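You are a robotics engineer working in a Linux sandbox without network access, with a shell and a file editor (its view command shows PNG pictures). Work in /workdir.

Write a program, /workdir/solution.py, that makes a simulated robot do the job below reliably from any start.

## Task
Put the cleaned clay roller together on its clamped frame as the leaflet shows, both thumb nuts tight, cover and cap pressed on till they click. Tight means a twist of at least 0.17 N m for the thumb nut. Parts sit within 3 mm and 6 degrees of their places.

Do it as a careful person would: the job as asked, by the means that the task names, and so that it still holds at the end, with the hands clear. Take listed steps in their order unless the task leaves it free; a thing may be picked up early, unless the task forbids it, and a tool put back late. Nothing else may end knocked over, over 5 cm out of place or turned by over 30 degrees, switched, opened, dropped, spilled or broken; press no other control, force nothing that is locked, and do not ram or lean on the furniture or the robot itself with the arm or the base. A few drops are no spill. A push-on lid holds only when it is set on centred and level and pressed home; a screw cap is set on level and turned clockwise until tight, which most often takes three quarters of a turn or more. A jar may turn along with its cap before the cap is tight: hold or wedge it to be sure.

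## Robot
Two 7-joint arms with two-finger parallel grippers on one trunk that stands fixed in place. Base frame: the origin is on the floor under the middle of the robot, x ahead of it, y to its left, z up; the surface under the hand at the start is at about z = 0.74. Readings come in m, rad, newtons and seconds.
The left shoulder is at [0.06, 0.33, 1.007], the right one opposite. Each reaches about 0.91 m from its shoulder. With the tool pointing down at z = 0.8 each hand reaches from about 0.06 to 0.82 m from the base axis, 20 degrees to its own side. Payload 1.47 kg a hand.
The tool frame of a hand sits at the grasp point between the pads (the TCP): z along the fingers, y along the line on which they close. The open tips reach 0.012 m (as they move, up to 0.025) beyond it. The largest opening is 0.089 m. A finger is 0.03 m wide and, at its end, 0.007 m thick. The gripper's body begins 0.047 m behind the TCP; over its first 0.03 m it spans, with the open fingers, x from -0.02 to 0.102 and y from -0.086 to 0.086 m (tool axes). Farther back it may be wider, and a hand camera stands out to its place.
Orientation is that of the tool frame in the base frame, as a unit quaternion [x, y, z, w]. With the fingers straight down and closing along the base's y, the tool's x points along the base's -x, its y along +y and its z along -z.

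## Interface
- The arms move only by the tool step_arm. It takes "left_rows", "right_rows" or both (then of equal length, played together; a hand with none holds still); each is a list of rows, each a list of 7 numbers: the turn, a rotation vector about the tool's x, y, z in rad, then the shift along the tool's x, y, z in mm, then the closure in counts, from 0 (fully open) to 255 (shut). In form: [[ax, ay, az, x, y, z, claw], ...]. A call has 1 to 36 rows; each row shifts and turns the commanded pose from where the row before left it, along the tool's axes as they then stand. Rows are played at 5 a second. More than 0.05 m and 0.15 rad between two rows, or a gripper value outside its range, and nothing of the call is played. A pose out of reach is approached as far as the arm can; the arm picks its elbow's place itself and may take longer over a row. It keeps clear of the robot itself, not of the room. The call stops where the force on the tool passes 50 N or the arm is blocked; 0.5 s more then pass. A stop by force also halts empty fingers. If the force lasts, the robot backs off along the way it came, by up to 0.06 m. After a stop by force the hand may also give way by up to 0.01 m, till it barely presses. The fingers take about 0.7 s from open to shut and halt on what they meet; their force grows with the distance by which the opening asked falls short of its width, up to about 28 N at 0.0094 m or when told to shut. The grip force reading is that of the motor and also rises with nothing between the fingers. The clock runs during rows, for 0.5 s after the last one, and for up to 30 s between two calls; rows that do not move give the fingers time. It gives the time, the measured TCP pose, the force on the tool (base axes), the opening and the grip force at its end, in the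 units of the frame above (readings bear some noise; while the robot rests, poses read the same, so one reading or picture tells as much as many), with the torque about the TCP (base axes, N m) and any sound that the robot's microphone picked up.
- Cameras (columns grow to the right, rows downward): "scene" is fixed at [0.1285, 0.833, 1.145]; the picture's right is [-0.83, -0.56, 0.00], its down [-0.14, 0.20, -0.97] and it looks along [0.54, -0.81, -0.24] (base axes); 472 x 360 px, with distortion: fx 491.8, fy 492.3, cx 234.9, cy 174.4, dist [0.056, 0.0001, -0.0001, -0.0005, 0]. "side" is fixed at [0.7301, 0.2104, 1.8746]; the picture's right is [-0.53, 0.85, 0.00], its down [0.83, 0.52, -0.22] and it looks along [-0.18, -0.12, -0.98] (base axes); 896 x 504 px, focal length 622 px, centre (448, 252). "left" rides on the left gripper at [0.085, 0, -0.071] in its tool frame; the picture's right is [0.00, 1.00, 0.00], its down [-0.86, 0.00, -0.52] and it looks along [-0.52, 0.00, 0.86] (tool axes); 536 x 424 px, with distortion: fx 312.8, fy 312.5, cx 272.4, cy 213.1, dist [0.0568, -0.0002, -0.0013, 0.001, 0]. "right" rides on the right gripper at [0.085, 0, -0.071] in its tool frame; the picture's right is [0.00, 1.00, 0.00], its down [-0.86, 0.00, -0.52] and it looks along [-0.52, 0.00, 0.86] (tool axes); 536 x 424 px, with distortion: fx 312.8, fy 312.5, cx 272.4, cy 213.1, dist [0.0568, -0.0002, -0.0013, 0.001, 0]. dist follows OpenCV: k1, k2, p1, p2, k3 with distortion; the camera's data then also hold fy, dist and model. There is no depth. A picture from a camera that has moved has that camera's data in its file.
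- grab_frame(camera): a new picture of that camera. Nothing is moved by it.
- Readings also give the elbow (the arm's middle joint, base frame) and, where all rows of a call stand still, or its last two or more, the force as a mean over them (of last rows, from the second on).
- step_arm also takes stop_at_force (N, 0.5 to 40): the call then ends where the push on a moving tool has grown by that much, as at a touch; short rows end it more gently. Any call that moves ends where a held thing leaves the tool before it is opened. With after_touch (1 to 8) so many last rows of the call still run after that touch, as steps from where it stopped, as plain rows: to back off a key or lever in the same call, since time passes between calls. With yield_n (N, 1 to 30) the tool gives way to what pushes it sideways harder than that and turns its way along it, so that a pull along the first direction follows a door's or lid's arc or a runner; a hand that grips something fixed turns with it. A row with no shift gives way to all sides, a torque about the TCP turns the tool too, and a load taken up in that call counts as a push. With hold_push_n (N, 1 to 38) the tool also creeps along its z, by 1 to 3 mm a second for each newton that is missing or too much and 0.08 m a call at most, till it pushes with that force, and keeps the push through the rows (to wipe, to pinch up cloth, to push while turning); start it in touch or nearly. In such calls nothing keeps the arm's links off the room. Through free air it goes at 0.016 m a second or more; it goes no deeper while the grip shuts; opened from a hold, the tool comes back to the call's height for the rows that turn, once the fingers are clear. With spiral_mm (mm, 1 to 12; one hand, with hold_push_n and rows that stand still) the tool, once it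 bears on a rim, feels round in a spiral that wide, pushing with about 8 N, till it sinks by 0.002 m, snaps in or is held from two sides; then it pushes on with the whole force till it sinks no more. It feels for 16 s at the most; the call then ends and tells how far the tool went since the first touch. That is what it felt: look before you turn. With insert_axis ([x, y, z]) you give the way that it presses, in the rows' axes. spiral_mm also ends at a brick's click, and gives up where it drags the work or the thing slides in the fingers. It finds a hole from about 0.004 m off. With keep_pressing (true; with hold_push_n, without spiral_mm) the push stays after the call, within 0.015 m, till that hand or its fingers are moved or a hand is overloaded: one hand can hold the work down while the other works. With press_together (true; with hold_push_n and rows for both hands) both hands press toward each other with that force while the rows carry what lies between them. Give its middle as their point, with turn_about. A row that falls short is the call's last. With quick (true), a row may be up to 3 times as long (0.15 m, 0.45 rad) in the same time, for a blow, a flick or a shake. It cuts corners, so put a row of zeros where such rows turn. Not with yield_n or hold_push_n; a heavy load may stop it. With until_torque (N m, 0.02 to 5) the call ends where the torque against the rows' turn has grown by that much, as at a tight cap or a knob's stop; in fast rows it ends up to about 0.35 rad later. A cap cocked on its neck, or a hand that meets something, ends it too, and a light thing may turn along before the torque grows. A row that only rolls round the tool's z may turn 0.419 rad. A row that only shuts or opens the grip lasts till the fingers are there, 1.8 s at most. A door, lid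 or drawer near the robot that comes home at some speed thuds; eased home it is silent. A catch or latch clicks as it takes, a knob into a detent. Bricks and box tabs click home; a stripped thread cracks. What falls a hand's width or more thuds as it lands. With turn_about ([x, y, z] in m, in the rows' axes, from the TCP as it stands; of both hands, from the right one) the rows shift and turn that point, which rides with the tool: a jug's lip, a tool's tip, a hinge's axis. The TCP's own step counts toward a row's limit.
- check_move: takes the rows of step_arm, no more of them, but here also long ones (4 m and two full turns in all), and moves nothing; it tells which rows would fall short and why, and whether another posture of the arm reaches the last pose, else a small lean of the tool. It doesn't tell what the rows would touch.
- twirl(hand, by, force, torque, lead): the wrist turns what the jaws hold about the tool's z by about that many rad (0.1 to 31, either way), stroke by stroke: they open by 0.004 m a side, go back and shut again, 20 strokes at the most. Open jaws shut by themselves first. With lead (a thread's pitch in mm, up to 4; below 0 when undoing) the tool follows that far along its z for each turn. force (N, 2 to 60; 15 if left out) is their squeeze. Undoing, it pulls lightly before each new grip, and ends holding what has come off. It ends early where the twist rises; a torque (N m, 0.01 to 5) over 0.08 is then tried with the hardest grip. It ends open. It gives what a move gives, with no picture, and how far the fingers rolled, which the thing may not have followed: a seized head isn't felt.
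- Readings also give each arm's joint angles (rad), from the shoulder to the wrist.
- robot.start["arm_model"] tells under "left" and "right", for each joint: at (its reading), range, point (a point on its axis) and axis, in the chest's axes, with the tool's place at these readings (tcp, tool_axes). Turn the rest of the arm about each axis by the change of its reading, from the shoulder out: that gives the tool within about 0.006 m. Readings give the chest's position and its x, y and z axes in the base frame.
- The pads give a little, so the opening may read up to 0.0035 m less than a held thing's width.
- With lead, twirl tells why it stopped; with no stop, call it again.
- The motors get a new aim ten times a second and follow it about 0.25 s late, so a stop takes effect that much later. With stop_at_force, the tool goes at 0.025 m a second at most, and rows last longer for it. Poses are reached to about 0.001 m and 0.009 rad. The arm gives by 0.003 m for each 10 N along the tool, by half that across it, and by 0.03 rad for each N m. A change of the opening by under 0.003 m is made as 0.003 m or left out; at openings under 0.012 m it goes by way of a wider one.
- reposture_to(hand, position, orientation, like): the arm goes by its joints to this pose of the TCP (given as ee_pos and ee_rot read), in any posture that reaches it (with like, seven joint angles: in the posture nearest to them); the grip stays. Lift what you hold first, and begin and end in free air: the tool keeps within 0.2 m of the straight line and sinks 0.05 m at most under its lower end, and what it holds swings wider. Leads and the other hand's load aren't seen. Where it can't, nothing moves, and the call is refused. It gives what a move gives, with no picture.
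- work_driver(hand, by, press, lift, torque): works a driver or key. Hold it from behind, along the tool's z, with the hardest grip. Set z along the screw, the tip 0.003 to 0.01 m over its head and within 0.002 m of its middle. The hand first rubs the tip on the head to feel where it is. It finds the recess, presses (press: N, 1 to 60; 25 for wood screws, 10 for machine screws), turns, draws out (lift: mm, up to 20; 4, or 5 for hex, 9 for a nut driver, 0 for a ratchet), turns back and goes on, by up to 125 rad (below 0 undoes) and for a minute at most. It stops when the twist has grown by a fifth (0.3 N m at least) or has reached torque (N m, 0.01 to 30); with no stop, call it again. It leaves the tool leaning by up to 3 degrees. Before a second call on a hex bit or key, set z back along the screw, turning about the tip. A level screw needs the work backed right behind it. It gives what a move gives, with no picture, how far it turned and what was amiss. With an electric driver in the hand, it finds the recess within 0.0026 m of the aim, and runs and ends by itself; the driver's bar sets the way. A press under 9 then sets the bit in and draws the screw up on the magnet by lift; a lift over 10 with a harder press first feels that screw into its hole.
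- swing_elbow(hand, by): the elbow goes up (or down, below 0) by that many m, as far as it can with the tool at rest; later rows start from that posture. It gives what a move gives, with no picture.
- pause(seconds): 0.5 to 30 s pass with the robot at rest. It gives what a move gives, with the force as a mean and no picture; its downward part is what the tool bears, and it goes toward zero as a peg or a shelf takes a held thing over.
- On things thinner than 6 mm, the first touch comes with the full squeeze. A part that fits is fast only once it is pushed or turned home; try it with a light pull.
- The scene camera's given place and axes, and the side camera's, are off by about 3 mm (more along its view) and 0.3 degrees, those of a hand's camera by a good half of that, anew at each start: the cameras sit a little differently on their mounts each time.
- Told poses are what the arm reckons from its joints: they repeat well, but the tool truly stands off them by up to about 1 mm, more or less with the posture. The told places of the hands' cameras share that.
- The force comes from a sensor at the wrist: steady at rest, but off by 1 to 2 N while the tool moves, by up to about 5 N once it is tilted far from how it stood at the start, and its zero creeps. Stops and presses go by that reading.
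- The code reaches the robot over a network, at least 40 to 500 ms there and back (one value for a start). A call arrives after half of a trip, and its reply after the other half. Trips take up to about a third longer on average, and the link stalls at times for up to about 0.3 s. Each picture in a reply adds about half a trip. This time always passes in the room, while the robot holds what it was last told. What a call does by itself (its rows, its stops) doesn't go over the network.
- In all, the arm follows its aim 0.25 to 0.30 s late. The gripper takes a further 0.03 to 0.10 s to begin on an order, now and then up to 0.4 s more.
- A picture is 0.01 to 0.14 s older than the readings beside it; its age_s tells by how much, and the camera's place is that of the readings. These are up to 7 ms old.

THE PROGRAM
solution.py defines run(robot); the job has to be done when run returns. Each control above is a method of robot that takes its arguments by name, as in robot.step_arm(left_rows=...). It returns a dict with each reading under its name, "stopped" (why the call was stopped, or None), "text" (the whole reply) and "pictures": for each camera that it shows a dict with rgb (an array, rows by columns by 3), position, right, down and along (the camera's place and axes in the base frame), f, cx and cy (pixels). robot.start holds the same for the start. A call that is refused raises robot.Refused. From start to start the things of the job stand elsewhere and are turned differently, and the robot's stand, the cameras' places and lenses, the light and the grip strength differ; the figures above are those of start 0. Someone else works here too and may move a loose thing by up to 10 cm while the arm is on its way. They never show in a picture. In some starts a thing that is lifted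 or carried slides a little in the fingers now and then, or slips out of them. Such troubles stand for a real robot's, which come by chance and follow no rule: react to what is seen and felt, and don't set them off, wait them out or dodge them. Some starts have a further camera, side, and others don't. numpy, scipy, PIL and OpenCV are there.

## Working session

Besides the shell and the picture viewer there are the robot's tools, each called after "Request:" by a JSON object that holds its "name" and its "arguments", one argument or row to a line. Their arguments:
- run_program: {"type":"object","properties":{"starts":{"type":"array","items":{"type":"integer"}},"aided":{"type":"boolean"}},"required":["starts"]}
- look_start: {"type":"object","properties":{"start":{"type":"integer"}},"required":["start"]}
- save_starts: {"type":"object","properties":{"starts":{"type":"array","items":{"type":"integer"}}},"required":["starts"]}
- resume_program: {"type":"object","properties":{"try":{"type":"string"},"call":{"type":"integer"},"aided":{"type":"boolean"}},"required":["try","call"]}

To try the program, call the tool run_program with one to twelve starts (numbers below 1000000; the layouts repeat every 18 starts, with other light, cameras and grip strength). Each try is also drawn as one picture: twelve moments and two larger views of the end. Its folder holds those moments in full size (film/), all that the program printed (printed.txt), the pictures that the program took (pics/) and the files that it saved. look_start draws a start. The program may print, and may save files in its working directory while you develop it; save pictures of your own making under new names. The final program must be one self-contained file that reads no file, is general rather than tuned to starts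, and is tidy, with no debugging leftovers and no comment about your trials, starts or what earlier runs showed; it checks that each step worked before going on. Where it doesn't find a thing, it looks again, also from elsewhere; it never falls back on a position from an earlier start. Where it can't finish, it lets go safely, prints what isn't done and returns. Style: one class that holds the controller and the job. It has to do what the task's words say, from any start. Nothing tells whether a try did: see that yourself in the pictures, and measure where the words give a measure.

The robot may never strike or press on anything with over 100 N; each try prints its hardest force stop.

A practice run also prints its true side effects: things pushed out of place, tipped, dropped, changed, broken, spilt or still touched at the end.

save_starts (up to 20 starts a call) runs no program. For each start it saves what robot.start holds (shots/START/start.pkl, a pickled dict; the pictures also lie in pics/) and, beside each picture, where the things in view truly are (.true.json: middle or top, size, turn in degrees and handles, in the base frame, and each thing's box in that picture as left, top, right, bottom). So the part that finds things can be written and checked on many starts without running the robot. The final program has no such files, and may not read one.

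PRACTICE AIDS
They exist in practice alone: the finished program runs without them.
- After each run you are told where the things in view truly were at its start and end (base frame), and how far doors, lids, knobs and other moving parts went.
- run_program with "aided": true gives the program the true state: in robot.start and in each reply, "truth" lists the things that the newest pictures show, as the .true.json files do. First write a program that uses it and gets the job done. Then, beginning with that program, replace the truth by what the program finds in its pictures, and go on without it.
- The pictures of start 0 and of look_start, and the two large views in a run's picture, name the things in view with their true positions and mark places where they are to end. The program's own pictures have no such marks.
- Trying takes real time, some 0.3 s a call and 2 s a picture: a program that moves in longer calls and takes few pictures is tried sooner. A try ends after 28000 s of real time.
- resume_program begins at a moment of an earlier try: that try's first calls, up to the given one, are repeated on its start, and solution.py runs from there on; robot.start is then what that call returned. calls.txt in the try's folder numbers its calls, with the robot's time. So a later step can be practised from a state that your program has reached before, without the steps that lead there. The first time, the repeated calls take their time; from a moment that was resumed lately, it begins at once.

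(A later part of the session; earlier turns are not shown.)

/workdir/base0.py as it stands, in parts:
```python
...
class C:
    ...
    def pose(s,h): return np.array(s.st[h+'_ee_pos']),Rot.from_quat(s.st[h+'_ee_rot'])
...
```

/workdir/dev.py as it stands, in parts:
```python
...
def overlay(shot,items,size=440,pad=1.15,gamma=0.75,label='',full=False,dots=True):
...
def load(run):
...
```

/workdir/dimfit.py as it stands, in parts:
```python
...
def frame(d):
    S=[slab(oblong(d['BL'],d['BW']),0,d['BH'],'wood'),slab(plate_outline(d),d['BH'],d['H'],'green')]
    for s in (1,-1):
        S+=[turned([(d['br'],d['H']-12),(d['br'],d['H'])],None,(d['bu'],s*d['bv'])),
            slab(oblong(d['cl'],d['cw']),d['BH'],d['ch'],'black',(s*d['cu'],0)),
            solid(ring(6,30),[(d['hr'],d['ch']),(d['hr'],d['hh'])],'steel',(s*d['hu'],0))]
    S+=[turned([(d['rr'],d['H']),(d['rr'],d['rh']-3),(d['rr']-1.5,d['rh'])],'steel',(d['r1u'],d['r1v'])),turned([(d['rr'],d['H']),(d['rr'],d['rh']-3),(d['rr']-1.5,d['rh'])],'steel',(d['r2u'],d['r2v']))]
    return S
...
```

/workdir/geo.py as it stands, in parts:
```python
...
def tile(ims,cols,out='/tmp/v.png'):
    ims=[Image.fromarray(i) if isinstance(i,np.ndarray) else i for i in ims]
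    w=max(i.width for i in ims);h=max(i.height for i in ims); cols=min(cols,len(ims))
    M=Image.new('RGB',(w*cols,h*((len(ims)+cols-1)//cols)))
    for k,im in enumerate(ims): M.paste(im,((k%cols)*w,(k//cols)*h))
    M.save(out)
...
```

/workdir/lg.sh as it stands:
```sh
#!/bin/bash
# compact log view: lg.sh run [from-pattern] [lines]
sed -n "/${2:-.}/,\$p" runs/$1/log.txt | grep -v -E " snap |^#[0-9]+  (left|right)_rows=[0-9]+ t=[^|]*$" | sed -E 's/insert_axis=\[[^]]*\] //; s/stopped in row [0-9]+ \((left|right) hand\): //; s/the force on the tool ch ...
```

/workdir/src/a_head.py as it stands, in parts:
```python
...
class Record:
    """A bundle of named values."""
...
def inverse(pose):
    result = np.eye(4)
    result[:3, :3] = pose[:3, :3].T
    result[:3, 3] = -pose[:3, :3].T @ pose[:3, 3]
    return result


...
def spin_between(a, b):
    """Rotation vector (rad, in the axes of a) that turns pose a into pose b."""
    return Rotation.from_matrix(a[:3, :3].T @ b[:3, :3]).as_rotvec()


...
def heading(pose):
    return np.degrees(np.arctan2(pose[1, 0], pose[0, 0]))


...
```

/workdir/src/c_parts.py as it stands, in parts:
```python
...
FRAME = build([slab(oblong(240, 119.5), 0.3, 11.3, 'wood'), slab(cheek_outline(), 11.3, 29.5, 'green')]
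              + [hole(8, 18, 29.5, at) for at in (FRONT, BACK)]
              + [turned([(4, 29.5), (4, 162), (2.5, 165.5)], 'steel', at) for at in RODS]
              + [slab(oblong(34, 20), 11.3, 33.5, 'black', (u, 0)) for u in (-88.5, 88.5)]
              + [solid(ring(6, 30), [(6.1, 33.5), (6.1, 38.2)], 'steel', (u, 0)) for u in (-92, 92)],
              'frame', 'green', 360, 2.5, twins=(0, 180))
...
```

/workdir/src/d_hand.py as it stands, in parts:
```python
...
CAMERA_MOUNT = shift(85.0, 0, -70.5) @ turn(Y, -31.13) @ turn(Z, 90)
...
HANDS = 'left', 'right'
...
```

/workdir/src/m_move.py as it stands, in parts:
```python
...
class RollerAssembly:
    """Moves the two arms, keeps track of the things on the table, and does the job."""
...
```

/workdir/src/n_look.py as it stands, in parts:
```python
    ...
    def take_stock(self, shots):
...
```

```bash
cd /workdir && ls runs/016_start4 runs/016_start4/film; ./lg.sh 016_start4 "===== 6" 130
```

```text
runs/016_start4:
calls.txt
film
film.png
log.txt
pics
printed.txt
shots.pkl
solution.py

runs/016_start4/film:
00_0s.png
01_29s.png
02_75s.png
03_130s.png
04_164s.png
05_240s.png
06_301s.png
07_423s.png
08_537s.png
09_746s.png
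10_1072s.png
11_1163s.png
===== 6 side plate loose t 441.8
 plan right 1.3 final w 54 tilt [1, 0] yaw [104, 90] 0s
 examine 0.58 [ 695.98 -193.01 758.61] yaw -76 lean 0
 recheck ERR [-0.02 -0.01 0.61] yaw 0.4 lean 0.3 true tilt 0 foot 12
#201 r8 saf=7 t=461.0 [ 695.7 -189.6 801.2] F [0.1, -0.4, -0.5] w 62.8
 examine 0.56 [ 695.89 -192.95 758.53] yaw -76 lean 1
 recheck ERR [-0.11 0.05 0.53] yaw 0.4 lean 0.5 true tilt 0 foot 12
#205 r10 saf=7.0 t=467.6 [ 695.1 -189.8 776.6] F [0.1, -0.5, -0.5] w 62.8
 lower left 0.4
 fit side plate 0.66 d[-0.21 0.02 -0.26] w[-0.09 0.06 0.04]
 inhand ERR [0.75 0.04 0.4 ] yaw 0.3 lean 0.6 true tilt 0 foot 11
 fit side plate 0.72 d[-0. -0.04 -0.12] w[ 0.04 -0.04 0.07]
 fit side plate 0.72 d[ 0.02 -0.04 -1.12] w[ 0.04 -0.56 0.07]
 inhand ERR [0.57 0.24 0.43] yaw -0.4 lean 0.1 true tilt 0 foot 212
 fit frame 0.82 d[ 0.15 -0.54 -0.21] w[-0.03 -0. -0.2 ]
#215 r21 saf=7.0 t=487.0 [595.7 46.9 913.2] F [-1.1, -0.3, -2.2] w 54.1 | TOUCH
 lower left 14.5
#216 r3 hold_push_n=12 spiral_mm=3 t=494.1 [595.4 46.8 903.7] F [0.3, -0.1, -2.4] w 54.1 | the right tool went since the first touch: [-0.0004, -0.0004, -0.0001] it sank and bears again, or is held from two sides
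#217 r5 saf=7.0 t=495.7 [595.4 46.9 903.7] F [0.0, -0.1, -2.7] w 54.1 | TOUCH
 lower left 5.0
 fit side plate 0.76 d[0.39 0.11 0.78] w[ 0.49 -0.9 0.11]
 fit side plate 0.64 d[ 0.09 0.21 -1.58] w[ 1.79 -0.82 0.46]
 fit side plate 0.40 d[-0.4 -0.11 -2.24] w[-1.31 0.62 0.09]
 fit side plate 0.08 d[0.56 0.25 0.95] w[-0.45 -0.07 -0.3 ]
 seated True [-0.17 0.48 0.78] [ -0.54 0.69 139.27] yaw -0.2 lean 1.0 ERR [0.89 0.02 0.02] yaw 0.0 lean 0.9 true tilt 1 foot 138
===== 7 thumb nut loose t 499.5
 plan left 0.5 final w 24.5 tilt [0, 0] yaw [105, 90] 0s
 examine 0.54 [508.42 186.95 747.85] yaw -0 lean 0
 examine 0.25 [509.87 183.96 747.89] yaw 0 lean 180
 recheck ERR [-0.58 0.95 -0.15] yaw 0.0 lean 0.1 true tilt 0 foot 0
#227 r8 saf=7 t=517.6 [508.6 187. 796.4] F [0.0, 0.3, 0.2] w 34.0
 examine 0.45 [508.64 186.8 747.85] yaw 0 lean 0
 examine 0.21 [510.62 183.36 747.86] yaw 0 lean 180
 recheck ERR [-0.36 0.8 -0.15] yaw 0.0 lean 0.3 true tilt 0 foot 0
#231 r10 saf=7.0 t=524.1 [508.3 186.5 771.2] F [0.0, 0.4, 0.3] w 34.0
 lower left 0.3
 fit thumb nut 0.74 d[ 1.1 -0.08 0.05] w[0.04 1.6 0. ]
 inhand ERR [-0.57 0.66 -0.01] yaw 0.0 lean 1.3 true tilt 0 foot 0
 fit thumb nut 0.82 d[ 0.14 0.01 -0.22] w[ 0.02 -0.26 0. ]
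 fit thumb nut 0.75 d[-0.45 0.01 2.63] w[ 0.01 5.6 -0. ]
 inhand ERR [-0.16 0.08 -0.13] yaw 0.0 lean 0.2 true tilt 1 foot 187
 fit frame 0.64 d[0.11 1. 0.13] w[ 0.09 -0.07 -0.09]
#243 r8 saf=7.0 t=545.4 [608.1 49.2 928.5] F [-2.2, 0.5, 5.1] w 24.8
 lower left 3.7
#244 r10 hold_push_n=6 t=548.2 [608.2 49.2 928.5] F [-2.3, 0.5, 5.3] w 24.8
#245 twirl by=31 force=20 torque=0.24 lead=1.25 t=611.7 [607.9 48.3 924.1] F [-0.2, 0.2, 0.0] w 38.0 q [-5, 39, 46, 81, -28, 72, -168] | fingers rolled: 20.944 strokes: 7
#246 twirl by=31 force=20 torque=0.24 lead=1.25 t=671.8 [608. 47.9 921.1] F [-0.1, 0.3, 0.0] w 38.0 q [-1, 36, 39, 82, -24, 70, -160] | fingers rolled: 15.533 strokes: 6
#247 twirl by=31 force=20 torque=0.24 lead=1.25 t=694.8 [608.1 48.3 921. ] F [-0.2, 0.2, -0.1] w 38.0 q [15, 32, 17, 82, -10, 68, -38] | fingers rolled: 1.501 strokes: 3 stopped: the twist at the wrist rose to the torque asked for
 fit thumb nut 0.80 d[-0.4 -0.34 0.4 ] w[-0.04 0.04 0. ]
 fit thumb nut 0.80 d[-0.31 -0.59 -3.25] w[-0.22 -0.02 0. ]
 fit thumb nut 0.34 d[-0.81 0.89 0.92] w[ 0.04 0.06 -0. ]
 fit thumb nut 0.30 d[-0.04 -1.18 -2.2 ] w[-0.02 -0.03 -0. ]
 seated True [-0.31 -0.44 0.4 ] [ -4.37 12.82 150.7 ] yaw 74.9 lean 0.0 ERR [ 0.14 -0.08 -0.38] yaw 0.0 lean 0.2 true tilt 0 foot 151
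===== 8 thumb nut loose t 698.9
 plan left 0.5 final w 24.5 tilt [0, 0] yaw [-165, 90] 0s
 examine 0.48 [ 436.89 -149.47 748.02] yaw 0 lean 0
 examine 0.23 [ 439.82 -149.55 748.01] yaw -0 lean 180
 recheck ERR [-0.11 0.53 0.02] yaw 0.0 lean 0.3 true tilt 0 foot 0
#255 r8 saf=7 t=710.2 [ 437. -149.1 796.4] F [-0.1, 0.3, 0.0] w 35.2
 examine 0.43 [ 437.31 -149.61 747.91] yaw 0 lean 1
 examine 0.19 [ 440.17 -147.93 748.03] yaw 0 lean 179
 examine 0.44 [ 437.31 -149.6 747.91] yaw 0 lean 0
 examine 0.45 [ 437.27 -149.61 747.91] yaw -0 lean 0
 examine 0.44 [ 437.29 -149.6 747.91] yaw 0 lean 0
 examine 0.44 [ 437.3 -149.58 747.91] yaw -0 lean 0
 examine 0.19 [ 440.77 -149.4 748.03] yaw -0 lean 180
 examine 0.21 [ 441.42 -148.2 748.05] yaw -0 lean 180
 examine 0.19 [ 440.77 -149.41 748.03] yaw 0 lean 180
 examine 0.19 [ 440.86 -149.38 748.03] yaw 0 lean 180
 examine 0.33 [ 437.38 -149.31 752.26] yaw -66 lean 79
 examine 0.34 [ 437.46 -149.66 752.33] yaw -80 lean 79
 examine 0.23 [ 436.72 -147.88 752.14] yaw -33 lean 81
 examine 0.23 [ 437.07 -151.62 752.48] yaw -110 lean 75
 examine 0.37 [ 437.3 -149.72 751.3 ] yaw -74 lean 43
 examine 0.27 [ 436.89 -151.12 751.12] yaw -87 lean 38
 examine 0.28 [ 435.8 -148.69 751.28] yaw -55 lean 37
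 examine 0.29 [ 436.94 -151.29 751.04] yaw -138 lean 52
 examine 0.84 [ 437.72 -149.3 747.93] yaw 0 lean 1
 examine 0.69 [ 437.73 -149.81 747.9 ] yaw 0 lean 1
 examine 0.47 [ 436.93 -149.45 747.94] yaw 0 lean 1
 examine 0.43 [ 437.37 -149.61 747.83] yaw 0 lean 1
 examine 0.85 [ 437.79 -149.32 748.96] yaw -125 lean 2
 examine 0.39 [ 441.04 -149.12 750.87] yaw -80 lean 33
 examine 0.41 [ 438.83 -148.91 751.03] yaw -74 lean 40
 examine 0.30 [ 439.4 -149.01 751.19] yaw -73 lean 51
 recheck ERR [ 0.31 0.39 -0.09] yaw 0.0 lean 0.6 true tilt 0 foot 0
#258 r10 saf=7.0 t=716.9 [ 437. -150.2 770.8] F [-0.1, 0.2, 0.1] w 35.2
 lower left -0.1
 fit thumb nut 0.80 d[ 0.17 -0.09 0.16] w[ 0.06 1.13 -0. ]
 inhand ERR [0.06 0.19 0.16] yaw 0.0 lean 0.9 true tilt 0 foot 0
 fit thumb nut 0.80 d[ 0.42 0.02 -0.21] w[ 0.05 0.48 -0. ]
 fit thumb nut 0.76 d[1.31 0.01 0.87] w[0.11 5.69 0. ]
 inhand ERR [ 0.26 0.68 -0.75] yaw 0.0 lean 0.7 true tilt 1 foot 188
 fit frame 0.70 d[0.29 1.31 0.04] w[ 0.03 -0.04 0.04]
#269 r8 saf=7.0 t=743.0 [582.2 102.4 929.6] F [-0.4, 0.2, 0.4] w 24.8 | TOUCH
 lower left 4.2
#270 r10 hold_push_n=6 t=745.8 [582.2 102.4 929.6] F [-3.1, 1.5, 6.2] w 24.8
#271 twirl by=31 force=20 torque=0.24 lead=1.25 t=810.6 [581.7 102.6 926.1] F [-0.6, 0.3, 0.0] w 37.3 q [-6, 24, 34, 96, -14, 63, -157] | fingers rolled: 20.595 strokes: 7
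#272 twirl by=31 force=20 torque=0.24 lead=1.25 t=870.5 [581.7 102.1 924.2] F [-0.7, 0.3, 0.2] w 36.1 q [-5, 25, 34, 96, -15, 64, -156] | fingers rolled: 15.708 strokes: 6
#273 twirl by=31 force=20 torque=0.24 lead=1.25 t=893.9 [582.6 101.5 923.9] F [-0.6, 0.4, 0.2] w 36.3 q [10, 22, 16, 96, -6, 63, -41] | fingers rolled: 1.92 strokes: 3 stopped: the twist at the wrist rose to the torque asked for
 fit thumb nut 0.76 d[-0.47 -0.84 0.25] w[ 0.56 -0. 0. ]
 fit thumb nut 0.76 d[-0.26 -1.32 -3.07] w[ 0.26 -0.28 -0. ]
 fit thumb nut 0.36 d[-1.07 0.81 -0.23] w[ 0.1 -0.28 -0. ]
 fit thumb nut 0.28 d[-0.11 -1.61 -2.49] w[0.11 0.07 0. ]
 seated True [ 0.86 -0.26 0.25] [-58.46 -13.05 150.47] yaw -15.0 lean 0.6 ERR [ 0.1 -0.15 -0.47] yaw 0.0 lean 0.7 true tilt 0 foot 151
===== 9 gear loose t 897.6
 plan right 0.6 final w 18 tilt [0, 0] yaw [-81, 0] 0s
 examine 0.48 [ 558.3 -161.6 747.89] yaw -3 lean 0
 examine 0.20 [ 557.17 -161.57 747.88] yaw -2 lean 180
 recheck ERR [ 0.3 0.4 -0.11] yaw -0.0 lean 0.2 true tilt 0 foot 0
#283 r8 saf=7 t=914.6 [ 558.5 -162.4 798.4] F [-0.4, -0.3, -0.1] w 27.6
 examine 0.52 [ 558.23 -161.45 747.87] yaw -2 lean 0
 examine 0.23 [ 557.28 -165.95 747.9 ] yaw -15 lean 180
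 recheck ERR [ 0.23 0.55 -0.13] yaw 0.8 lean 0.4 true tilt 0 foot 0
#287 r10 saf=7.0 t=921.4 [ 558.4 -161.6 773.2] F [-0.6, -0.3, -0.3] w 27.6
 lower left -0.3
 fit gear 0.52 d[-0.13 0.12 -0.06] w[-0.01 -0.96 -0.03]
 inhand ERR [ 0.3 0.59 -0.16] yaw 0.4 lean 0.8 true tilt 0 foot 0
 fit gear 0.59 d[ 0.85 -0.03 -1.03] w[-0.01 -0.35 -0.07]
 fit gear 0.40 d[-0.13 -0.01 0.21] w[-0.01 0.86 -0.18]
 inhand ERR [-0.37 -0.07 -1.12] yaw -0.2 lean 0.4 true tilt 1 foot 212
 fit frame 0.67 d[ 0.62 -0.6 -0.03] w[0.03 0.01 0.12]
#295 r18 saf=7.0 t=938.8 [584. -7.1 924. ] F [-1.6, 0.1, 0.1] w 17.3 | TOUCH
 lower left 2.6
 fit gear 0.54 d[0.35 0.24 0.37] w[-0.66 0.36 -1.13]
 fit gear 0.39 d[ 0.73 0.3 -0.76] w[-0.54 -0. -0.14]
 fit gear 0.27 d[-0.09 0.35 -0.38] w[ 0.25 0.03 -0.06]
 fit gear 0.10 d[-0.24 0.45 0.17] w[-0.12 -0.11 -0.51]
 seated True [ 0.15 -0.3 0.37] [ 50.7 -11.45 151.51] yaw 178.9 lean 0.7 ERR [ 1.09 -0.14 0.34] yaw 0.1 lean 0.8 true tilt 0 foot 151
===== 10 gear loose t 942.6
```

View /workdir/start0/pics/000_side.png

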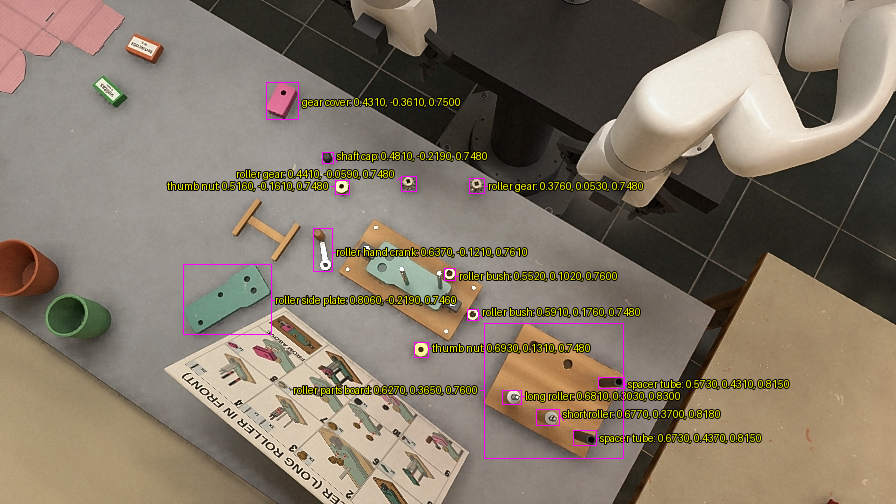

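```bash
cd /workdir && head -3 runs/016_start1/log.txt | cut -c1-200; grep survey runs/016_start1/log.txt; ./lg.sh 016_start1 "===== 0" 400 | grep -v examine | head -130
```

```text
#2  left_rows=31 t=7.1 [ 429.4  620.6 1060.5] F [0.1, 0.1, 0.0] T [-0.01, 0.01, 0.01] w 88.7 q [-60, -2, 21, 104, 1, 78, -1]
#3  left_rows=4 t=8.5 [ 429.5  620.4 1060.5] F [-0.1, 0.0, 0.0] T [-0.01, -0.01, 0.0] w 88.7
#4 reposture_to  t=9.9 [ 429.5  620.4 1060.5] F [0.0, 0.0, 0.0] T [0.0, 0.01, 0.0] w 88.7 q [-60, -2, 21, 104, 1, 78, -1]
survey 241s [('frame', [593.0, 91.0, 740.0]), ('parts board', [467.0, 382.0, 740.0]), ('bush', [709.0, 247.0, 740.0]), ('bush', [555.0, 184.0, 752.0]), ('long roller', [508.0, 313.0, 746.0]), ('short roller', [517.0, 379.0, 746.0]), ('spacer tube', [526.0, 445.0, 761.0]), ('spacer tube', [428.0, 459.0, 761.0]), ('side plate', [631.0, -104.0, 746.0]), ('thumb nut', [491.0, -284.0, 740.0]), ('thumb nut', [406.0, 182.0, 740.0]), ('gear', [664.0, -293.0, 740.0]), ('gear', [472.0, -40.0, 740.0]), ('cover', [696.0, 60.0, 740.0]), ('crank', [477.0, 61.0, 740.0]), ('cap', [394.0, -167.0, 740.0]), ('leaflet', [785.0, 18.0, 745.0])] 723
===== 0 bush loose t 75.0
 plan left 3.8 final w 19 tilt [0, 0] yaw [-30, 60] 8s
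#46 reposture_to t=115.2 [ 430.1 -619.9 1059.7] F [0.0, 0.1, -0.1] w 88.7 q [-13, -2, -25, 104, -1, 78, 1]
 recheck ERR [-0.33 -1.15 0.05] yaw 0.0 lean 0.4 true tilt 0 foot 12
#50 r9 saf=7 t=125.2 [553.3 190.4 813. ] F [-0.4, -0.5, 0.0] w 28.8
 recheck ERR [-0.2 -0.92 0.06] yaw 0.0 lean 0.7 true tilt 0 foot 12
#56 r10 saf=7.0 t=135.8 [553.2 190.7 788.8] F [0.0, -0.5, 0.2] w 28.8
 lower left 0.6
 fit bush 0.56 d[ 0.26 -0.26 -0.06] w[-0. -0.18 0.01]
 inhand ERR [-0.26 -0.6 -1.21] yaw 0.0 lean 0.5 true tilt 0 foot 12
 fit bush 0.64 d[-0.14 0.27 -0.48] w[ 0.01 -1.57 -0.01]
 fit bush 0.64 d[-0.22 0.26 0.48] w[ 0.03 0.27 -0.01]
 inhand ERR [-1.09 0.12 -1.38] yaw 0.0 lean 1.7 true tilt 1 foot 52
 fit frame 0.24 d[ 1.63 0.8 -0.37] w[-0.02 -0.03 -0.34]
#67 r8 saf=7.0 t=155.0 [604.5 36.2 806.3] F [-0.2, -0.5, 0.1] w 20.1 | TOUCH
 lower left 11.7
#68 r3 hold_push_n=12 spiral_mm=3 t=163.0 [605.4 42.9 799.7] F [0.0, -0.4, 0.2] w 19.5 | the left tool went since the first touch: [0.0005, 0.0071, -0.0064] it sank and bears again, or is held from two sides
#69 r5 saf=7.0 t=164.4 [605.4 42.9 799.7] F [-0.1, -0.3, 0.4] w 19.5 | TOUCH
 lower left 5.1
#70 r10 hold_push_n=10 t=167.1 [605.9 42.8 799.2] F [-5.0, 2.9, 9.8] w 19.5
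 fit bush 0.24 d[-0.77 0.53 0.15] w[-0.35 0.12 0. ]
 fit bush 0.17 d[-0.05 0.28 -0.64] w[ 0.03 0.04 -0. ]
 fit bush 0.25 d[0.07 0.36 0.17] w[ 0.25 -0.21 -0. ]
 fit bush 0.26 d[ 0.23 0.61 -0.36] w[ 0.23 -0.29 -0. ]
 seated False [0.47 0.79 0.15] [50.32 13. 20.95] yaw 179.6 lean 0.4 ERR [-3.29 -4.51 -4.64] yaw 0.0 lean 0.4 true tilt 21 foot 23
 !! install the bush is not home
===== 0 bush loose t 171.5
 plan left 3.2 final w 19 tilt [0, 0] yaw [60, 60] 3s
 recheck ERR [-0.91 -0.08 -4.65] yaw 0.0 lean 0.4 true tilt 21 foot 23
#78 r8 saf=7 t=182.2 [605.3 41.1 823.1] F [-0.1, -0.3, -0.4] w 30.1
 recheck ERR [-1.24 -1.04 -4.64] yaw 0.0 lean 0.4 true tilt 21 foot 23
#81 r10 saf=7.0 t=189.1 [605.4 40.4 797.8] F [-0.2, -0.1, -0.3] w 30.1
 lower left 0.2
 fit bush 0.21 d[-0.69 -0.34 -0.03] w[-0.03 -0.3 0.01]
 inhand ERR [-1.18 0.78 -4.48] yaw 0.0 lean 0.8 true tilt 21 foot 22
 fit bush 0.28 d[ 0.53 0.56 -1.65] w[ 0.1 -1.31 -0.02]
 fit bush 0.41 d[ 0.3 0.56 -0.42] w[ 0.08 -1.37 0. ]
 inhand ERR [ -4.21 -5.41 -10.13] yaw 0.0 lean 15.9 true tilt 21 foot 54
 fit frame 0.25 d[ 1.44 0.96 -0.38] w[-0.01 -0.03 -0.31]
#89 r9 saf=7.0 t=200.9 [602.5 32.2 800.4] F [-0.9, 0.0, 2.3] w 19.5
 lower left 1.7
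#90 r10 hold_push_n=10 t=203.7 [602.2 31.7 800.1] F [-4.3, 1.0, 9.0] w 19.2
 fit bush 0.12 d[-1.21 0.22 0.29] w[ 0.12 -0. 0. ]
 fit bush 0.10 d[ 0.21 -0.88 0.37] w[ 0.49 0.1 -0. ]
 fit bush 0.11 d[ 0.58 -0.04 -0.32] w[0.54 0.05 0. ]
 fit bush 0.11 d[0.53 0.02 0. ] w[-0.15 0.09 -0. ]
 seated False [0.23 1.21 0.29] [50.37 12.41 21.06] yaw 179.7 lean 0.1 ERR [-1.9 -4.64 -4.53] yaw 0.0 lean 0.1 true tilt 28 foot 21
 !! install the bush is not home
===== 0 bush loose t 207.6
 plan left 3.0 final w 19 tilt [0, 0] yaw [60, 60] 3s
 !! recheck the bush lies otherwise than planned
===== 0 bush loose t 213.6
 plan left 4.0 final w 19 tilt [0, 0] yaw [60, 60] 3s
 !! recheck the bush lies otherwise than planned
===== 0 bush loose t 221.7
 plan left 5.6 stop [405.87 0.13 741.92] lean 16 w 19 tilt [9, 60] yaw [59, -37] 5s
 !! recheck the bush lies otherwise than planned
===== 0 bush loose t 233.1
 plan left 7.5 final w 19 tilt [18, 45] yaw [61, 45] 4s
 recheck ERR [-2.2 2.26 -3.25] yaw 0.0 lean 20.5 true tilt 28 foot 21
#110 r8 saf=7 t=243.9 [605.5 48.2 824.7] F [0.0, -0.1, -0.1] w 29.5
 recheck ERR [-2.37 2.35 -3.27] yaw 0.0 lean 20.6 true tilt 28 foot 21
#116 r10 saf=7.0 t=252.9 [604.6 47.8 801.2] F [0.0, -0.2, -0.1] w 29.5
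 lower left 0.6
 fit bush 0.55 d[ 0.38 -0.6 -0.01] w[ 0.06 -0.7 0.06]
 inhand ERR [-2.87 1.68 -3.91] yaw 0.0 lean 21.3 true tilt 30 foot 20
 fit bush 0.45 d[-0.08 -0.32 -1.03] w[-0.01 -0.13 0.02]
 fit bush 0.45 d[-0.2 -0.34 1.08] w[-0.02 -0.36 0.02]
 inhand ERR [-1.71 2.68 -3.85] yaw 0.0 lean 0.3 true tilt 20 foot 52
 fit frame 0.55 d[ 1.76 3.29 -0.28] w[-0.04 -0.2 -0.21]
#128 r9 saf=7.0 t=269.8 [601.7 35.5 803.2] F [0.1, -0.3, -0.3] w 20.8 | TOUCH
 lower left 8.9
#129 r3 hold_push_n=12 spiral_mm=3 t=279.9 [600.9 38.3 797.1] F [0.3, -0.7, 0.1] w 19.2 | the left tool went since the first touch: [-0.0014, 0.0028, -0.0058] it sank and bears again, or is held from two sides
#130 r4 saf=7.0 t=281.3 [600.9 38.2 797.1] F [-2.1, 0.6, 5.3] w 19.2
 lower left 2.8
#131 r10 hold_push_n=10 t=284.0 [601. 38.1 797. ] F [-3.9, 1.4, 9.1] w 19.2
 fit bush 0.91 d[0.58 1.8 0.73] w[-1.18 0.7 0. ]
 fit bush 0.90 d[ 0.59 1.79 -2.2 ] w[-1.04 0.72 -0. ]
 fit bush 0.86 d[ 0.62 1.82 -4.5 ] w[-0.83 0.62 0. ]
 fit bush 0.85 d[ 0.62 1.82 -5.02] w[-0.78 0.62 0. ]
 seated True [ 0.82 -1.48 0.74] [46.67 14.69 21.68] yaw -135.2 lean 1.3 ERR [-0.54 1.27 0.08] yaw 0.0 lean 1.4 true tilt 0 foot 21
===== 1 bush loose t 288.0
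 plan left 4.8 final w 19 tilt [15, 15] yaw [90, 180] 6s
 recheck ERR [-1.22 1.91 0.44] yaw 0.0 lean 0.1 true tilt 0 foot 0
#139 r8 saf=7 t=305.5 [709.1 260.1 802.2] F [-0.2, -0.4, 0.1] w 27.6
 recheck ERR [-1.23 1.7 0.43] yaw 0.0 lean 0.1 true tilt 0 foot 0
#145 r10 saf=7.0 t=316.2 [709.5 260. 777.4] F [-0.1, -0.5, 0.6] w 27.6
 lower left 0.1
#146 r1 t=318.1 [709.3 260.1 778. ] F [0.0, -0.1, 1.2] w 0.0 | the held thing left the tool
===== 1 bush loose t 319.4
 plan left 4.8 final w 19 tilt [15, 15] yaw [-90, 180] 11s
 !! recheck the bush lies otherwise than planned
===== 1 bush loose t 336.7
 plan left 4.8 final w 19 tilt [15, 15] yaw [-135, 180] 5s
 recheck ERR [-3.12 -2.25 0.36] yaw 0.0 lean 0.3 true tilt 0 foot 0
#157 r8 saf=7 t=351.2 [721.5 235.7 802.4] F [-0.1, -0.6, 0.1] w 27.9
 recheck ERR [-2.82 -2.15 0.34] yaw 0.0 lean 0.3 true tilt 0 foot 0
#161 r10 saf=7.0 t=359.2 [721.7 236.6 777.2] F [-0.2, -0.5, 0.0] w 27.9
 lower left 0.1
===== 1 bush loose t 361.4
 plan left 5.0 final w 19 tilt [15, 15] yaw [-45, 0] 5s
 !! recheck the bush lies otherwise than planned
===== 1 bush loose t 373.4
 plan left 5.0 final w 19 tilt [15, 15] yaw [-45, 0] 5s
 recheck ERR [-0.23 -1.25 0.32] yaw 0.0 lean 0.4 true tilt 0 foot 0
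#172 r8 saf=7 t=385.7 [731.1 252.7 801.8] F [-0.4, -0.7, -0.2] w 27.9
 recheck ERR [-0.33 -1.23 0.25] yaw 0.0 lean 0.5 true tilt 0 foot 0
#176 r10 saf=7.0 t=391.9 [731.4 253.2 777.4] F [0.1, -0.6, -0.1] w 27.9
 lower left 0.3
 fit bush 0.56 d[ 1.03 0.05 -0.08] w[ 0.03 2.74 -0. ]
 inhand ERR [ 0.18 -1.39 -0.41] yaw 0.0 lean 2.5 true tilt 0 foot 0
 fit bush 0.62 d[ 0.6 -0.06 -2.38] w[-0.01 -1.29 0. ]
 fit bush 0.54 d[-0.61 0.17 0.39] w[ 0.03 -2.59 0. ]
 inhand ERR [-0.73 -0.19 -2.22] yaw 0.0 lean 1.6 true tilt 3 foot 52
 fit frame 0.28 d[1.57 0.19 0.17] w[-0.01 -0.02 -0.04]
#185 r9 saf=7.0 t=407.1 [577.3 40.3 807.8] F [0.0, -0.6, -0.2] w 19.5 | TOUCH
 lower left 10.4
#186 r3 hold_push_n=12 spiral_mm=3 t=413.9 [576.7 43.8 798.6] F [-0.4, -0.4, 1.0] w 19.5 | the left tool went since the first touch: [-0.0017, 0.004, -0.0093] it sank and bears again, or is held from two sides
#187 r4 saf=7.0 t=415.3 [576.9 43.6 798.6] F [0.1, -0.3, 2.4] w 19.5
 lower left 1.2
#188 r10 hold_push_n=10 t=418.0 [577. 43.4 798.6] F [-4.5, 2.7, 11.3] w 19.5
 fit bush 0.19 d[-0.52 -0.19 -0.34] w[-0.18 0.1 0. ]
 fit bush 0.20 d[ 0.22 0.78 -0.31] w[ 0.16 -0.07 0. ]
 fit bush 0.19 d[-0.71 0.56 0.16] w[ 0.13 0.1 -0. ]
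 fit bush 0.18 d[-0.45 0.58 0.09] w[-0.04 0.22 0. ]
 seated False [-0.53 0.22 -0.34] [ 51.51 -11.55 20.98] yaw 134.9 lean 0.2 ERR [-1.84 -3.7 -0.57] yaw 0.0 lean 0.3 true tilt 0 foot 21
 !! install the bush is not home
===== 1 bush loose t 422.4
 plan right 6.3 final w 19 tilt [30, 30] yaw [165, 165] 3s
 recheck ERR [-1.24 0.78 -0.51] yaw 0.0 lean 0.2 true tilt 0 foot 21
```

```bash
cd /workdir && cat > t_cal.py <<'E'
from dev import *
import sys
np.set_printoptions(precision=2,suppress=True,linewidth=200)
for run in sys.argv[1:]:
    S=load(run); M=pickle.load(open(f'runs/{run}/mounts.pkl','rb'))
    for h in HANDS:
        D=inverse(CAMERA_MOUNT)@M[h]
        print(run,h,(M[h]-CAMERA_MOUNT)[:3,3],np.degrees(spin_between(CAMERA_MOUNT,M[h])))
E
OMP_NUM_THREADS=1 python3 t_cal.py 016_start{0,1,2,3,4,5,10,17}; cat > t_v1.py <<'E'
from dev import *
S=load('016_start1')
job=RollerAssembly(Record(start=pickle.load(open('/workdir/shots/0/start.pkl','rb'))))
job.search=lambda t:None; job.take_stock(S[:10])
print(job.frame.pose[:3,3],heading(job.frame.pose),[ (job.frames[h][:3,3],heading(job.frames[h])) for h in HANDS])
print([t for t in S[3].truth if 'frame' in t['name'] or 'stand' in t['name']], [t['name'] for t in S[3].truth])
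ims=[overlay(S[k],[(FRAME,job.frame.pose)],size=500,label=str(k)) for k in (2,3,4,5,6,13)]
tile(ims,3)
E
OMP_NUM_THREADS=1 python3 t_v1.py; cat geo.py | grep -A8 "def tile"
```

```text
016_start0 left [ 1.9  -0.51 -2.2 ] [0.04 0.18 0.05]
016_start0 right [-1.03 -0.34  1.93] [ 0.04 -0.01 -0.08]
016_start1 left [-2.17 -1.51  0.44] [ 0.57  0.11 -0.1 ]
016_start1 right [-2.45 -0.57  3.39] [0.61 0.02 0.04]
016_start2 left [-0.76  0.19 -1.03] [-0.03  0.08 -0.09]
016_start2 right [ 0.96  1.07 -3.11] [-0.01  0.07 -0.03]
016_start3 left [0.89 0.04 0.82] [ 0.03  0.23 -0.06]
016_start3 right [ 1.09 -0.64 -0.35] [-0.29  0.02 -0.  ]
016_start4 left [ 1.99 -1.87  0.16] [ 0.05  0.06 -0.08]
016_start4 right [-2.52 -0.43  1.39] [-0.06 -0.16 -0.1 ]
016_start5 left [-3.02 -0.74  2.25] [ 0.41  0.14 -0.18]
016_start5 right [0.15 0.26 0.67] [0.01 0.05 0.05]
016_start10 left [-1.39 -0.23  0.75] [ 0.07  0.05 -0.04]
016_start10 right [ 1.81 -1.58 -2.03] [-0.02  0.02 -0.05]
016_start17 left [-0.73 -1.23 -1.87] [ 0.44  0.33 -0.07]
016_start17 right [-0.45  1.67 -2.11] [ 0.77 -0.    0.15]
[592.42267151  90.66338637 739.9438953 ] -90.1314567685297 [(array([592.46431691,  90.28780291, 739.54015566]), np.float64(-90.11910613177281)), (array([594.40250324,  95.84336178, 740.34508576]), np.float64(-90.00640163803658))]
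[] ['roller bush', 'long roller', 'roller gear', 'roller bush', 'short roller', 'roller gear', 'spacer tube', 'spacer tube', 'roller side plate', 'roller hand crank', 'thumb nut', 'thumb nut', 'gear cover', 'shaft cap', 'wrapped clay bar', 'roller leaflet']
def tile(ims,cols,out='/tmp/v.png'):
    ims=[Image.fromarray(i) if isinstance(i,np.ndarray) else i for i in ims]
    w=max(i.width for i in ims);h=max(i.height for i in ims); cols=min(cols,len(ims))
    M=Image.new('RGB',(w*cols,h*((len(ims)+cols-1)//cols)))
    for k,im in enumerate(ims): M.paste(im,((k%cols)*w,(k//cols)*h))
    M.save(out)
def tri(cams,uvs):
    A=np.zeros((3,3));b=np.zeros(3)
    for c,uv in zip(cams,uvs):
```

View /tmp/v.png

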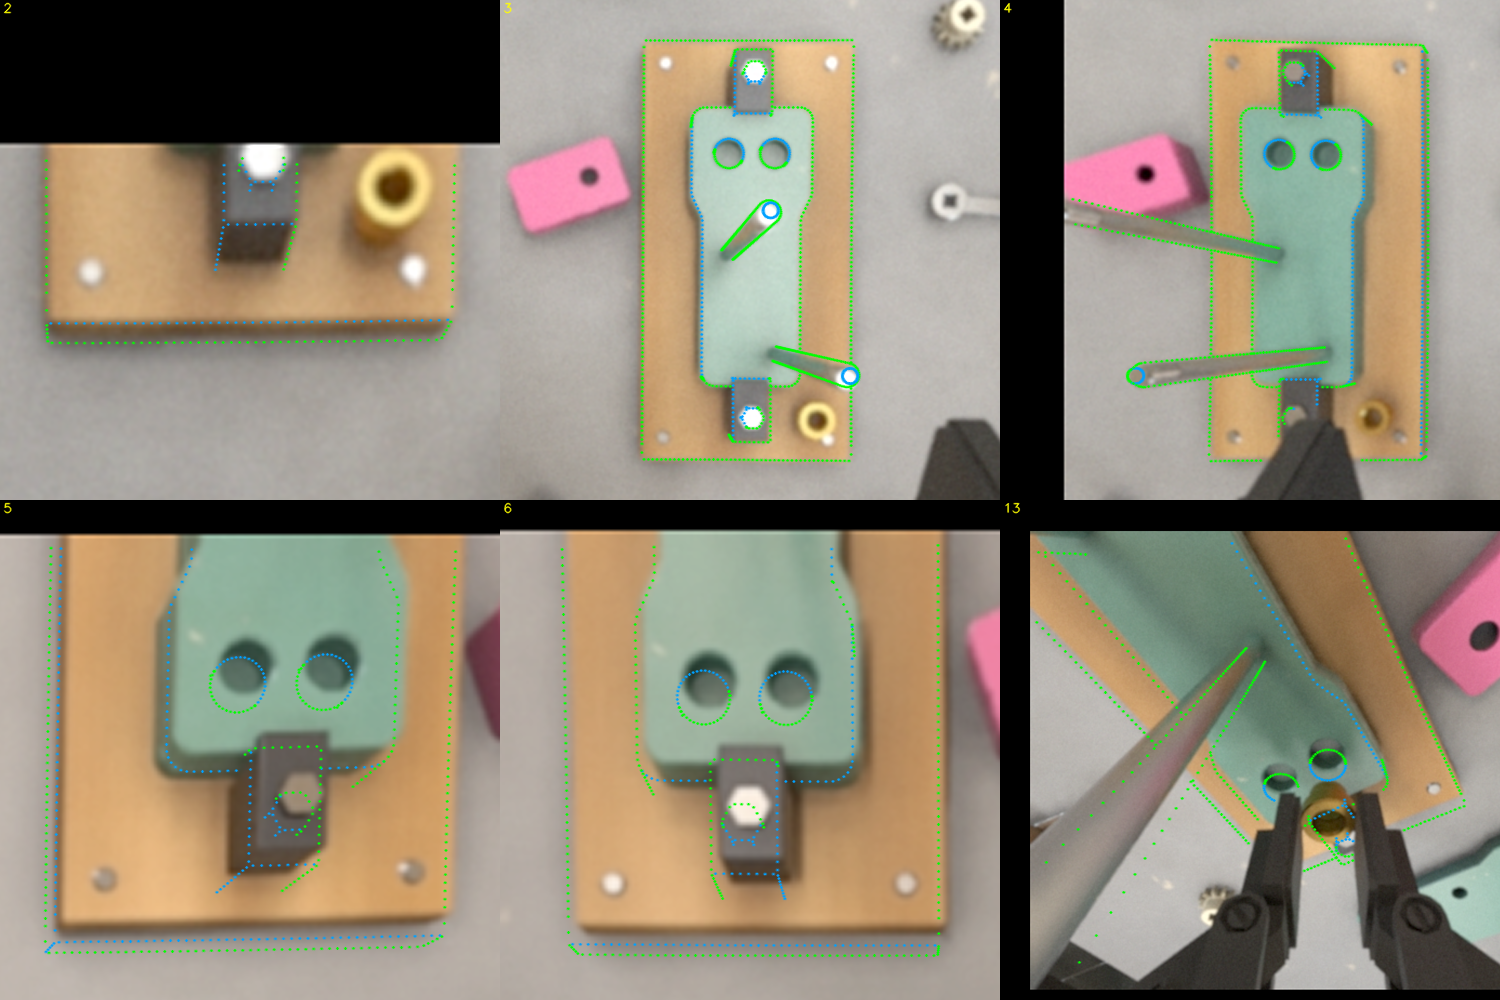

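```bash
cd /workdir && ./lg.sh 016_start1 "===== 3" 60 | grep -v examine | head -50; echo; ./lg.sh 016_start3 "===== 3" 60 | head -50
```

```text
===== 3 short roller loose t 549.2
 plan left 3.5 final w 22 tilt [0, 0] yaw [-23, 0] 1s
 recheck ERR [-0.14 -1.28 0.04] yaw -3.1 lean 0.3 true tilt 0 foot 6
#255 r8 saf=7 t=562.5 [519.2 380.9 899.9] F [0.3, -0.2, -0.3] w 32.5
 recheck ERR [-0.12 -1.54 -0.12] yaw 0.6 lean 0.3 true tilt 0 foot 6
#260 r10 saf=7.0 t=569.9 [518.8 380.2 873.9] F [0.2, -0.1, -0.4] w 32.5
 lower left -0.3
 fit short roller 0.59 d[ 0.24 -0.14 -0.32] w[0.41 0.08 0.04]
 inhand ERR [-0.31 -1.04 -0.52] yaw -1.4 lean 0.6 true tilt 0 foot 6
 fit short roller 0.65 d[ 1.18 0.01 -0.63] w[-0.12 0.18 -0.88]
 fit short roller 0.63 d[ 0.92 -0.03 -1.36] w[-0.11 1.25 -1.03]
 inhand ERR [-0.35 -0.06 -1.48] yaw -2.1 lean 0.4 true tilt 1 foot 213
 fit frame 0.25 d[ 3.03 -1.89 -0.05] w[ 0.01 -0.01 0.1 ]
#271 r36 saf=7.0 t=593.3 [608.7 38.5 929.4] F [0.4, -0.3, -3.5] w 22.0
#272 r19 saf=7.0 t=596.0 [609.7 38.5 905.8] F [0.3, -0.2, -2.4] w 21.7 | TOUCH
 lower left 17.9
#273 r3 hold_push_n=12 spiral_mm=3 t=613.4 [607.1 37.1 903.9] F [1.2, -0.6, 5.3] w 21.7 | the left tool went since the first touch: [-0.0032, -0.0013, -0.002]
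#274 r8 saf=7.0 t=614.9 [607. 38.5 903.4] F [-0.1, 0.0, -2.0] w 21.7 | TOUCH
 lower left 15.5
#275 r36 hold_push_n=6 t=622.8 [606.2 39. 903.7] F [-0.3, 0.4, 4.2] w 21.7
#276 r8 saf=7.0 t=624.3 [607.4 38.9 903.6] F [0.6, -0.6, -1.0] w 21.7 | TOUCH
 lower left 15.7
#277 r3 hold_push_n=12 spiral_mm=4 t=635.9 [608.2 43.1 888.4] F [0.2, -0.4, -2.5] w 21.7 | the left tool went since the first touch: [0.0016, 0.0043, -0.0152] it sank and bears again, or is held from two sides
#278 r4 saf=7.0 t=637.3 [608.3 43.1 888.4] F [0.0, -0.2, -0.8] w 21.7
 lower left 0.5
 fit short roller 0.17 d[ 0.35 0.34 -0.47] w[-0.45 0.1 1.1 ]
 fit short roller 0.17 d[ 0.3 0.47 -0.25] w[-0.26 -0.77 1.15]
 fit short roller 0.13 d[ 0.8 0.52 -1.06] w[-0.35 -0.16 0.55]
 fit short roller 0.07 d[-0.2 0.2 0.11] w[-0.01 0.49 0.01]
 seated False [ 0.28 0.17 -0.47] [53.58 15.8 22.13] yaw 16.2 lean 0.5 ERR [ 1.71 -5.28 -0.97] yaw 3.1 lean 0.5 true tilt 0 foot 23
 !! install the short roller is not home
===== 3 short roller loose t 640.9
 plan left 4.1 final w 22 tilt [0, 0] yaw [-14, -15] 1s
 !! recheck the short roller is not where it was seen
===== 3 short roller lost t 645.3
 found short roller [ 812.13 -202.85 752.38] ERR [ 198.66 -174.15 -83.3 ] yaw -7.9 lean 90.5 true tilt 0 foot 23
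 !! plan the short roller is out of reach
===== 3 short roller loose t 654.3
 !! plan the short roller is out of reach
===== 3 short roller loose t 654.3
 !! plan the short roller is out of reach
===== 3 short roller loose t 654.3
 !! plan the short roller is out of reach
===== 3 short roller loose t 654.3
 !! plan the short roller is out of reach
===== 3 short roller loose t 654.3
 !! plan the short roller is out of reach
===== 3 short roller loose t 654.3
 !! plan the short roller is out of reach
===== 3 short roller loose t 654.3

===== 3 short roller loose t 296.8
 plan left 5.2 final w 22 tilt [45, 45] yaw [16, 0] 5s
 examine 0.49 [598.17 290.95 818.02] yaw -71 lean 0
 recheck ERR [-0.83 -0.05 0.02] yaw -10.7 lean 0.3 true tilt 0 foot 6
#126 r9 saf=7 t=314.6 [583.3 290. 892.2] F [-0.1, 0.3, 0.2] w 32.3
 examine 0.49 [598.49 291.15 817.99] yaw -61 lean 0
 recheck ERR [-0.51 0.15 -0.01] yaw -1.4 lean 0.4 true tilt 0 foot 6
#132 r10 saf=7.0 t=325.7 [583.7 287.4 866.2] F [0.0, 0.2, 0.4] w 32.3
 lower left -0.3
 fit short roller 0.70 d[-0.41 -0.36 -0.03] w[0.33 0.25 0.47]
 inhand ERR [-0.77 0.61 0.04] yaw -0.4 lean 0.3 true tilt 0 foot 6
 fit short roller 0.75 d[ 0.11 -0.08 -4.11] w[ 0.14 -0.13 -1.11]
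 fit short roller 0.76 d[-0.71 -0.06 -1.72] w[ 0.15 1.09 -1.07]
 inhand ERR [-1.28 -0.69 -3.68] yaw -1.3 lean 0.2 true tilt 1 foot 209
 fit frame 0.71 d[ 0. 0.05 -0.05] w[-0.03 0.02 -0. ]
#144 r36 saf=7.0 t=354.7 [641.3 -57.6 926.2] F [0.4, 0.3, -2.8] w 21.6
#145 r19 saf=7.0 t=359.0 [641.3 -57.5 887.3] F [0.6, -0.1, -2.8] w 21.6 | TOUCH
 lower left 3.8
 fit short roller 0.84 d[ 0.24 0.79 -3.19] w[-0.44 0.06 -2.55]
 fit short roller 0.78 d[ 0.3 0.79 -5.24] w[-0.45 -0.02 -2.3 ]
 fit short roller 0.64 d[ 0.46 0.88 -4.9 ] w[-0.35 -0.22 -1.67]
 fit short roller 0.00 d[0. 0. 0.] w[0. 0. 0.]
 seated False [-0.18 0.22 -3.18] [51.15 13.23 19.41] yaw 12.6 lean 0.5 ERR [-0.46 -1.4 -3.66] yaw -0.5 lean 0.4 true tilt 0 foot 23
 !! install the short roller is not home
===== 3 short roller loose t 363.1
 plan left 7.4 final w 22 tilt [60, 60] yaw [178, 180] 3s
 examine 0.00 [657.55 -57.51 831.34] yaw -97 lean 1
 examine 0.54 [142876.91 33411.34 34758.42] yaw 101 lean 94
 examine 0.15 [142929.55 33415.25 34758.4 ] yaw -73 lean 95
 examine 0.48 [142892.05 35789.58 41683.04] yaw -72 lean 84
 examine 0.50 [142881.61 36379.77 43408.61] yaw -72 lean 82
 examine 0.56 [142828.34 33396.94 34746.73] yaw 110 lean 103
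 examine 0.44 [142852.77 35775.7 41671.26] yaw -64 lean 74
 !! recheck the short roller lies otherwise than planned
===== 3 short roller loose t 379.4
 !! plan the short roller is out of reach
===== 3 short roller loose t 379.4
 !! plan the short roller is out of reach
===== 3 short roller loose t 379.4
 !! plan the short roller is out of reach
===== 3 short roller loose t 379.4
 !! plan the short roller is out of reach
===== 3 short roller loose t 379.4
 !! plan the short roller is out of reach
===== 3 short roller loose t 379.4
 !! plan the short roller is out of reach
===== 3 short roller loose t 379.4
 !! plan the short roller is out of reach
===== 3 short roller loose t 379.4
 !! plan the short roller is out of reach
```

```bash
cd /workdir && ./lg.sh 016_start0 "===== 1" 40 | head -40; grep survey runs/016_start0/log.txt; echo; ./lg.sh 016_start2 "===== 1" 60 | grep -v examine| head -30;  grep survey runs/016_start2/log.txt
```

```text
===== 1 bush loose t 204.5
 !! plan the bush is out of reach
===== 1 bush loose t 204.5
 !! plan the bush is out of reach
===== 1 bush loose t 204.5
 !! plan the bush is out of reach
===== 1 bush loose t 204.5
 !! plan the bush is out of reach
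===== 1 bush loose t 204.5
 !! plan the bush is out of reach
===== 1 bush loose t 204.5
 !! plan the bush is out of reach
===== 1 bush loose t 204.5
 !! plan the bush is out of reach
===== 1 bush loose t 204.5
 !! plan the bush is out of reach
===== 1 bush loose t 204.5
 !! plan the bush is out of reach
===== 1 bush loose t 204.5
 !! plan the bush is out of reach
===== 1 bush loose t 204.5
 !! plan the bush is out of reach
===== 1 bush loose t 204.5
 !! plan the bush is out of reach
===== 1 bush loose t 204.5
 !! plan the bush is out of reach
===== 1 bush loose t 204.5
 !! plan the bush is out of reach
===== 1 bush loose t 204.5
 !! plan the bush is out of reach
===== 1 bush loose t 204.5
 !! plan the bush is out of reach
survey 223s [('frame', [595.0, 43.0, 740.0]), ('parts board', [628.0, 364.0, 740.0]), ('bush', [591.0, 175.0, 740.0]), ('bush', [552.0, 101.0, 751.0]), ('long roller', [682.0, 302.0, 746.0]), ('short roller', [678.0, 369.0, 746.0]), ('spacer tube', [674.0, 436.0, 761.0]), ('spacer tube', [574.0, 431.0, 761.0]), ('side plate', [806.0, -217.0, 742.0]), ('thumb nut', [693.0, 130.0, 740.0]), ('thumb nut', [515.0, -159.0, 740.0]), ('gear', [376.0, 52.0, 740.0]), ('gear', [441.0, -58.0, 740.0]), ('cover', [432.0, -358.0, 740.0]), ('crank', [656.0, -100.0, 740.0]), ('cap', [481.0, -217.0, 740.0]), ('leaflet', [781.0, 85.0, 741.0])] 978

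===== 1 bush loose t 155.5
 plan right 4.8 final w 19 tilt [30, 30] yaw [-90, 165] 5s
 recheck ERR [0.18 1.05 0.31] yaw 0.0 lean 0.1 true tilt 0 foot 0
#75 r8 saf=7 t=183.1 [481.3 326.7 803. ] F [-0.2, -0.3, -0.2] w 27.6
 recheck ERR [0.39 1.43 0.5 ] yaw 0.0 lean 0.3 true tilt 0 foot 0
#80 r10 saf=7.0 t=191.1 [481.3 326.3 778.9] F [-0.1, -0.6, -0.2] w 27.6
 lower left 0.2
 fit bush 0.68 d[ 0.45 -0.07 0.14] w[-0.17 -0.12 -0. ]
 inhand ERR [ 0.07 1.31 -0.02] yaw 0.0 lean 0.3 true tilt 1 foot 0
#85 r36 t=200.5 [518.7 255.1 842.2] F [0.2, -0.1, 0.2] w 0.0 q [34, 51, 23, 74, -14, 37, 81] | the held thing left the tool
 !! inspect_load the bush has slipped out
 !! install the bush has slipped out
===== 1 bush lost t 206.2
 found bush [618.17 350.92 746.77] ERR [ 1.13 -1.49 0.29] yaw 0.0 lean 72.8 true tilt 75 foot -6
 !! plan the bush is out of reach
===== 1 bush loose t 226.3
 !! plan the bush is out of reach
===== 1 bush loose t 226.3
 !! plan the bush is out of reach
===== 1 bush loose t 226.3
 !! plan the bush is out of reach
===== 1 bush loose t 226.3
 !! plan the bush is out of reach
===== 1 bush loose t 226.3
 !! plan the bush is out of reach
===== 1 bush loose t 226.3
 !! plan the bush is out of reach
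===== 1 bush loose t 226.3
 !! plan the bush is out of reach
===== 1 bush loose t 226.3
survey 237s [('frame', [645.0, 95.0, 740.0]), ('parts board', [709.0, 415.0, 740.0]), ('bush', [481.0, 329.0, 740.0]), ('bush', [751.0, 211.0, 740.0]), ('long roller', [767.0, 358.0, 746.0]), ('short roller', [758.0, 425.0, 746.0]), ('spacer tube', [748.0, 491.0, 761.0]), ('spacer tube', [649.0, 477.0, 761.0]), ('side plate', [665.0, -331.0, 740.0]), ('thumb nut', [493.0, 137.0, 740.0]), ('thumb nut', [566.0, 432.0, 740.0]), ('gear', [525.0, -242.0, 740.0]), ('gear', [698.0, -99.0, 740.0]), ('cover', [460.0, -108.0, 740.0]), ('crank', [482.0, 8.0, 740.0]), ('cap', [517.0, -305.0, 740.0]), ('leaflet', [826.0, 10.0, 742.0])] 909
```

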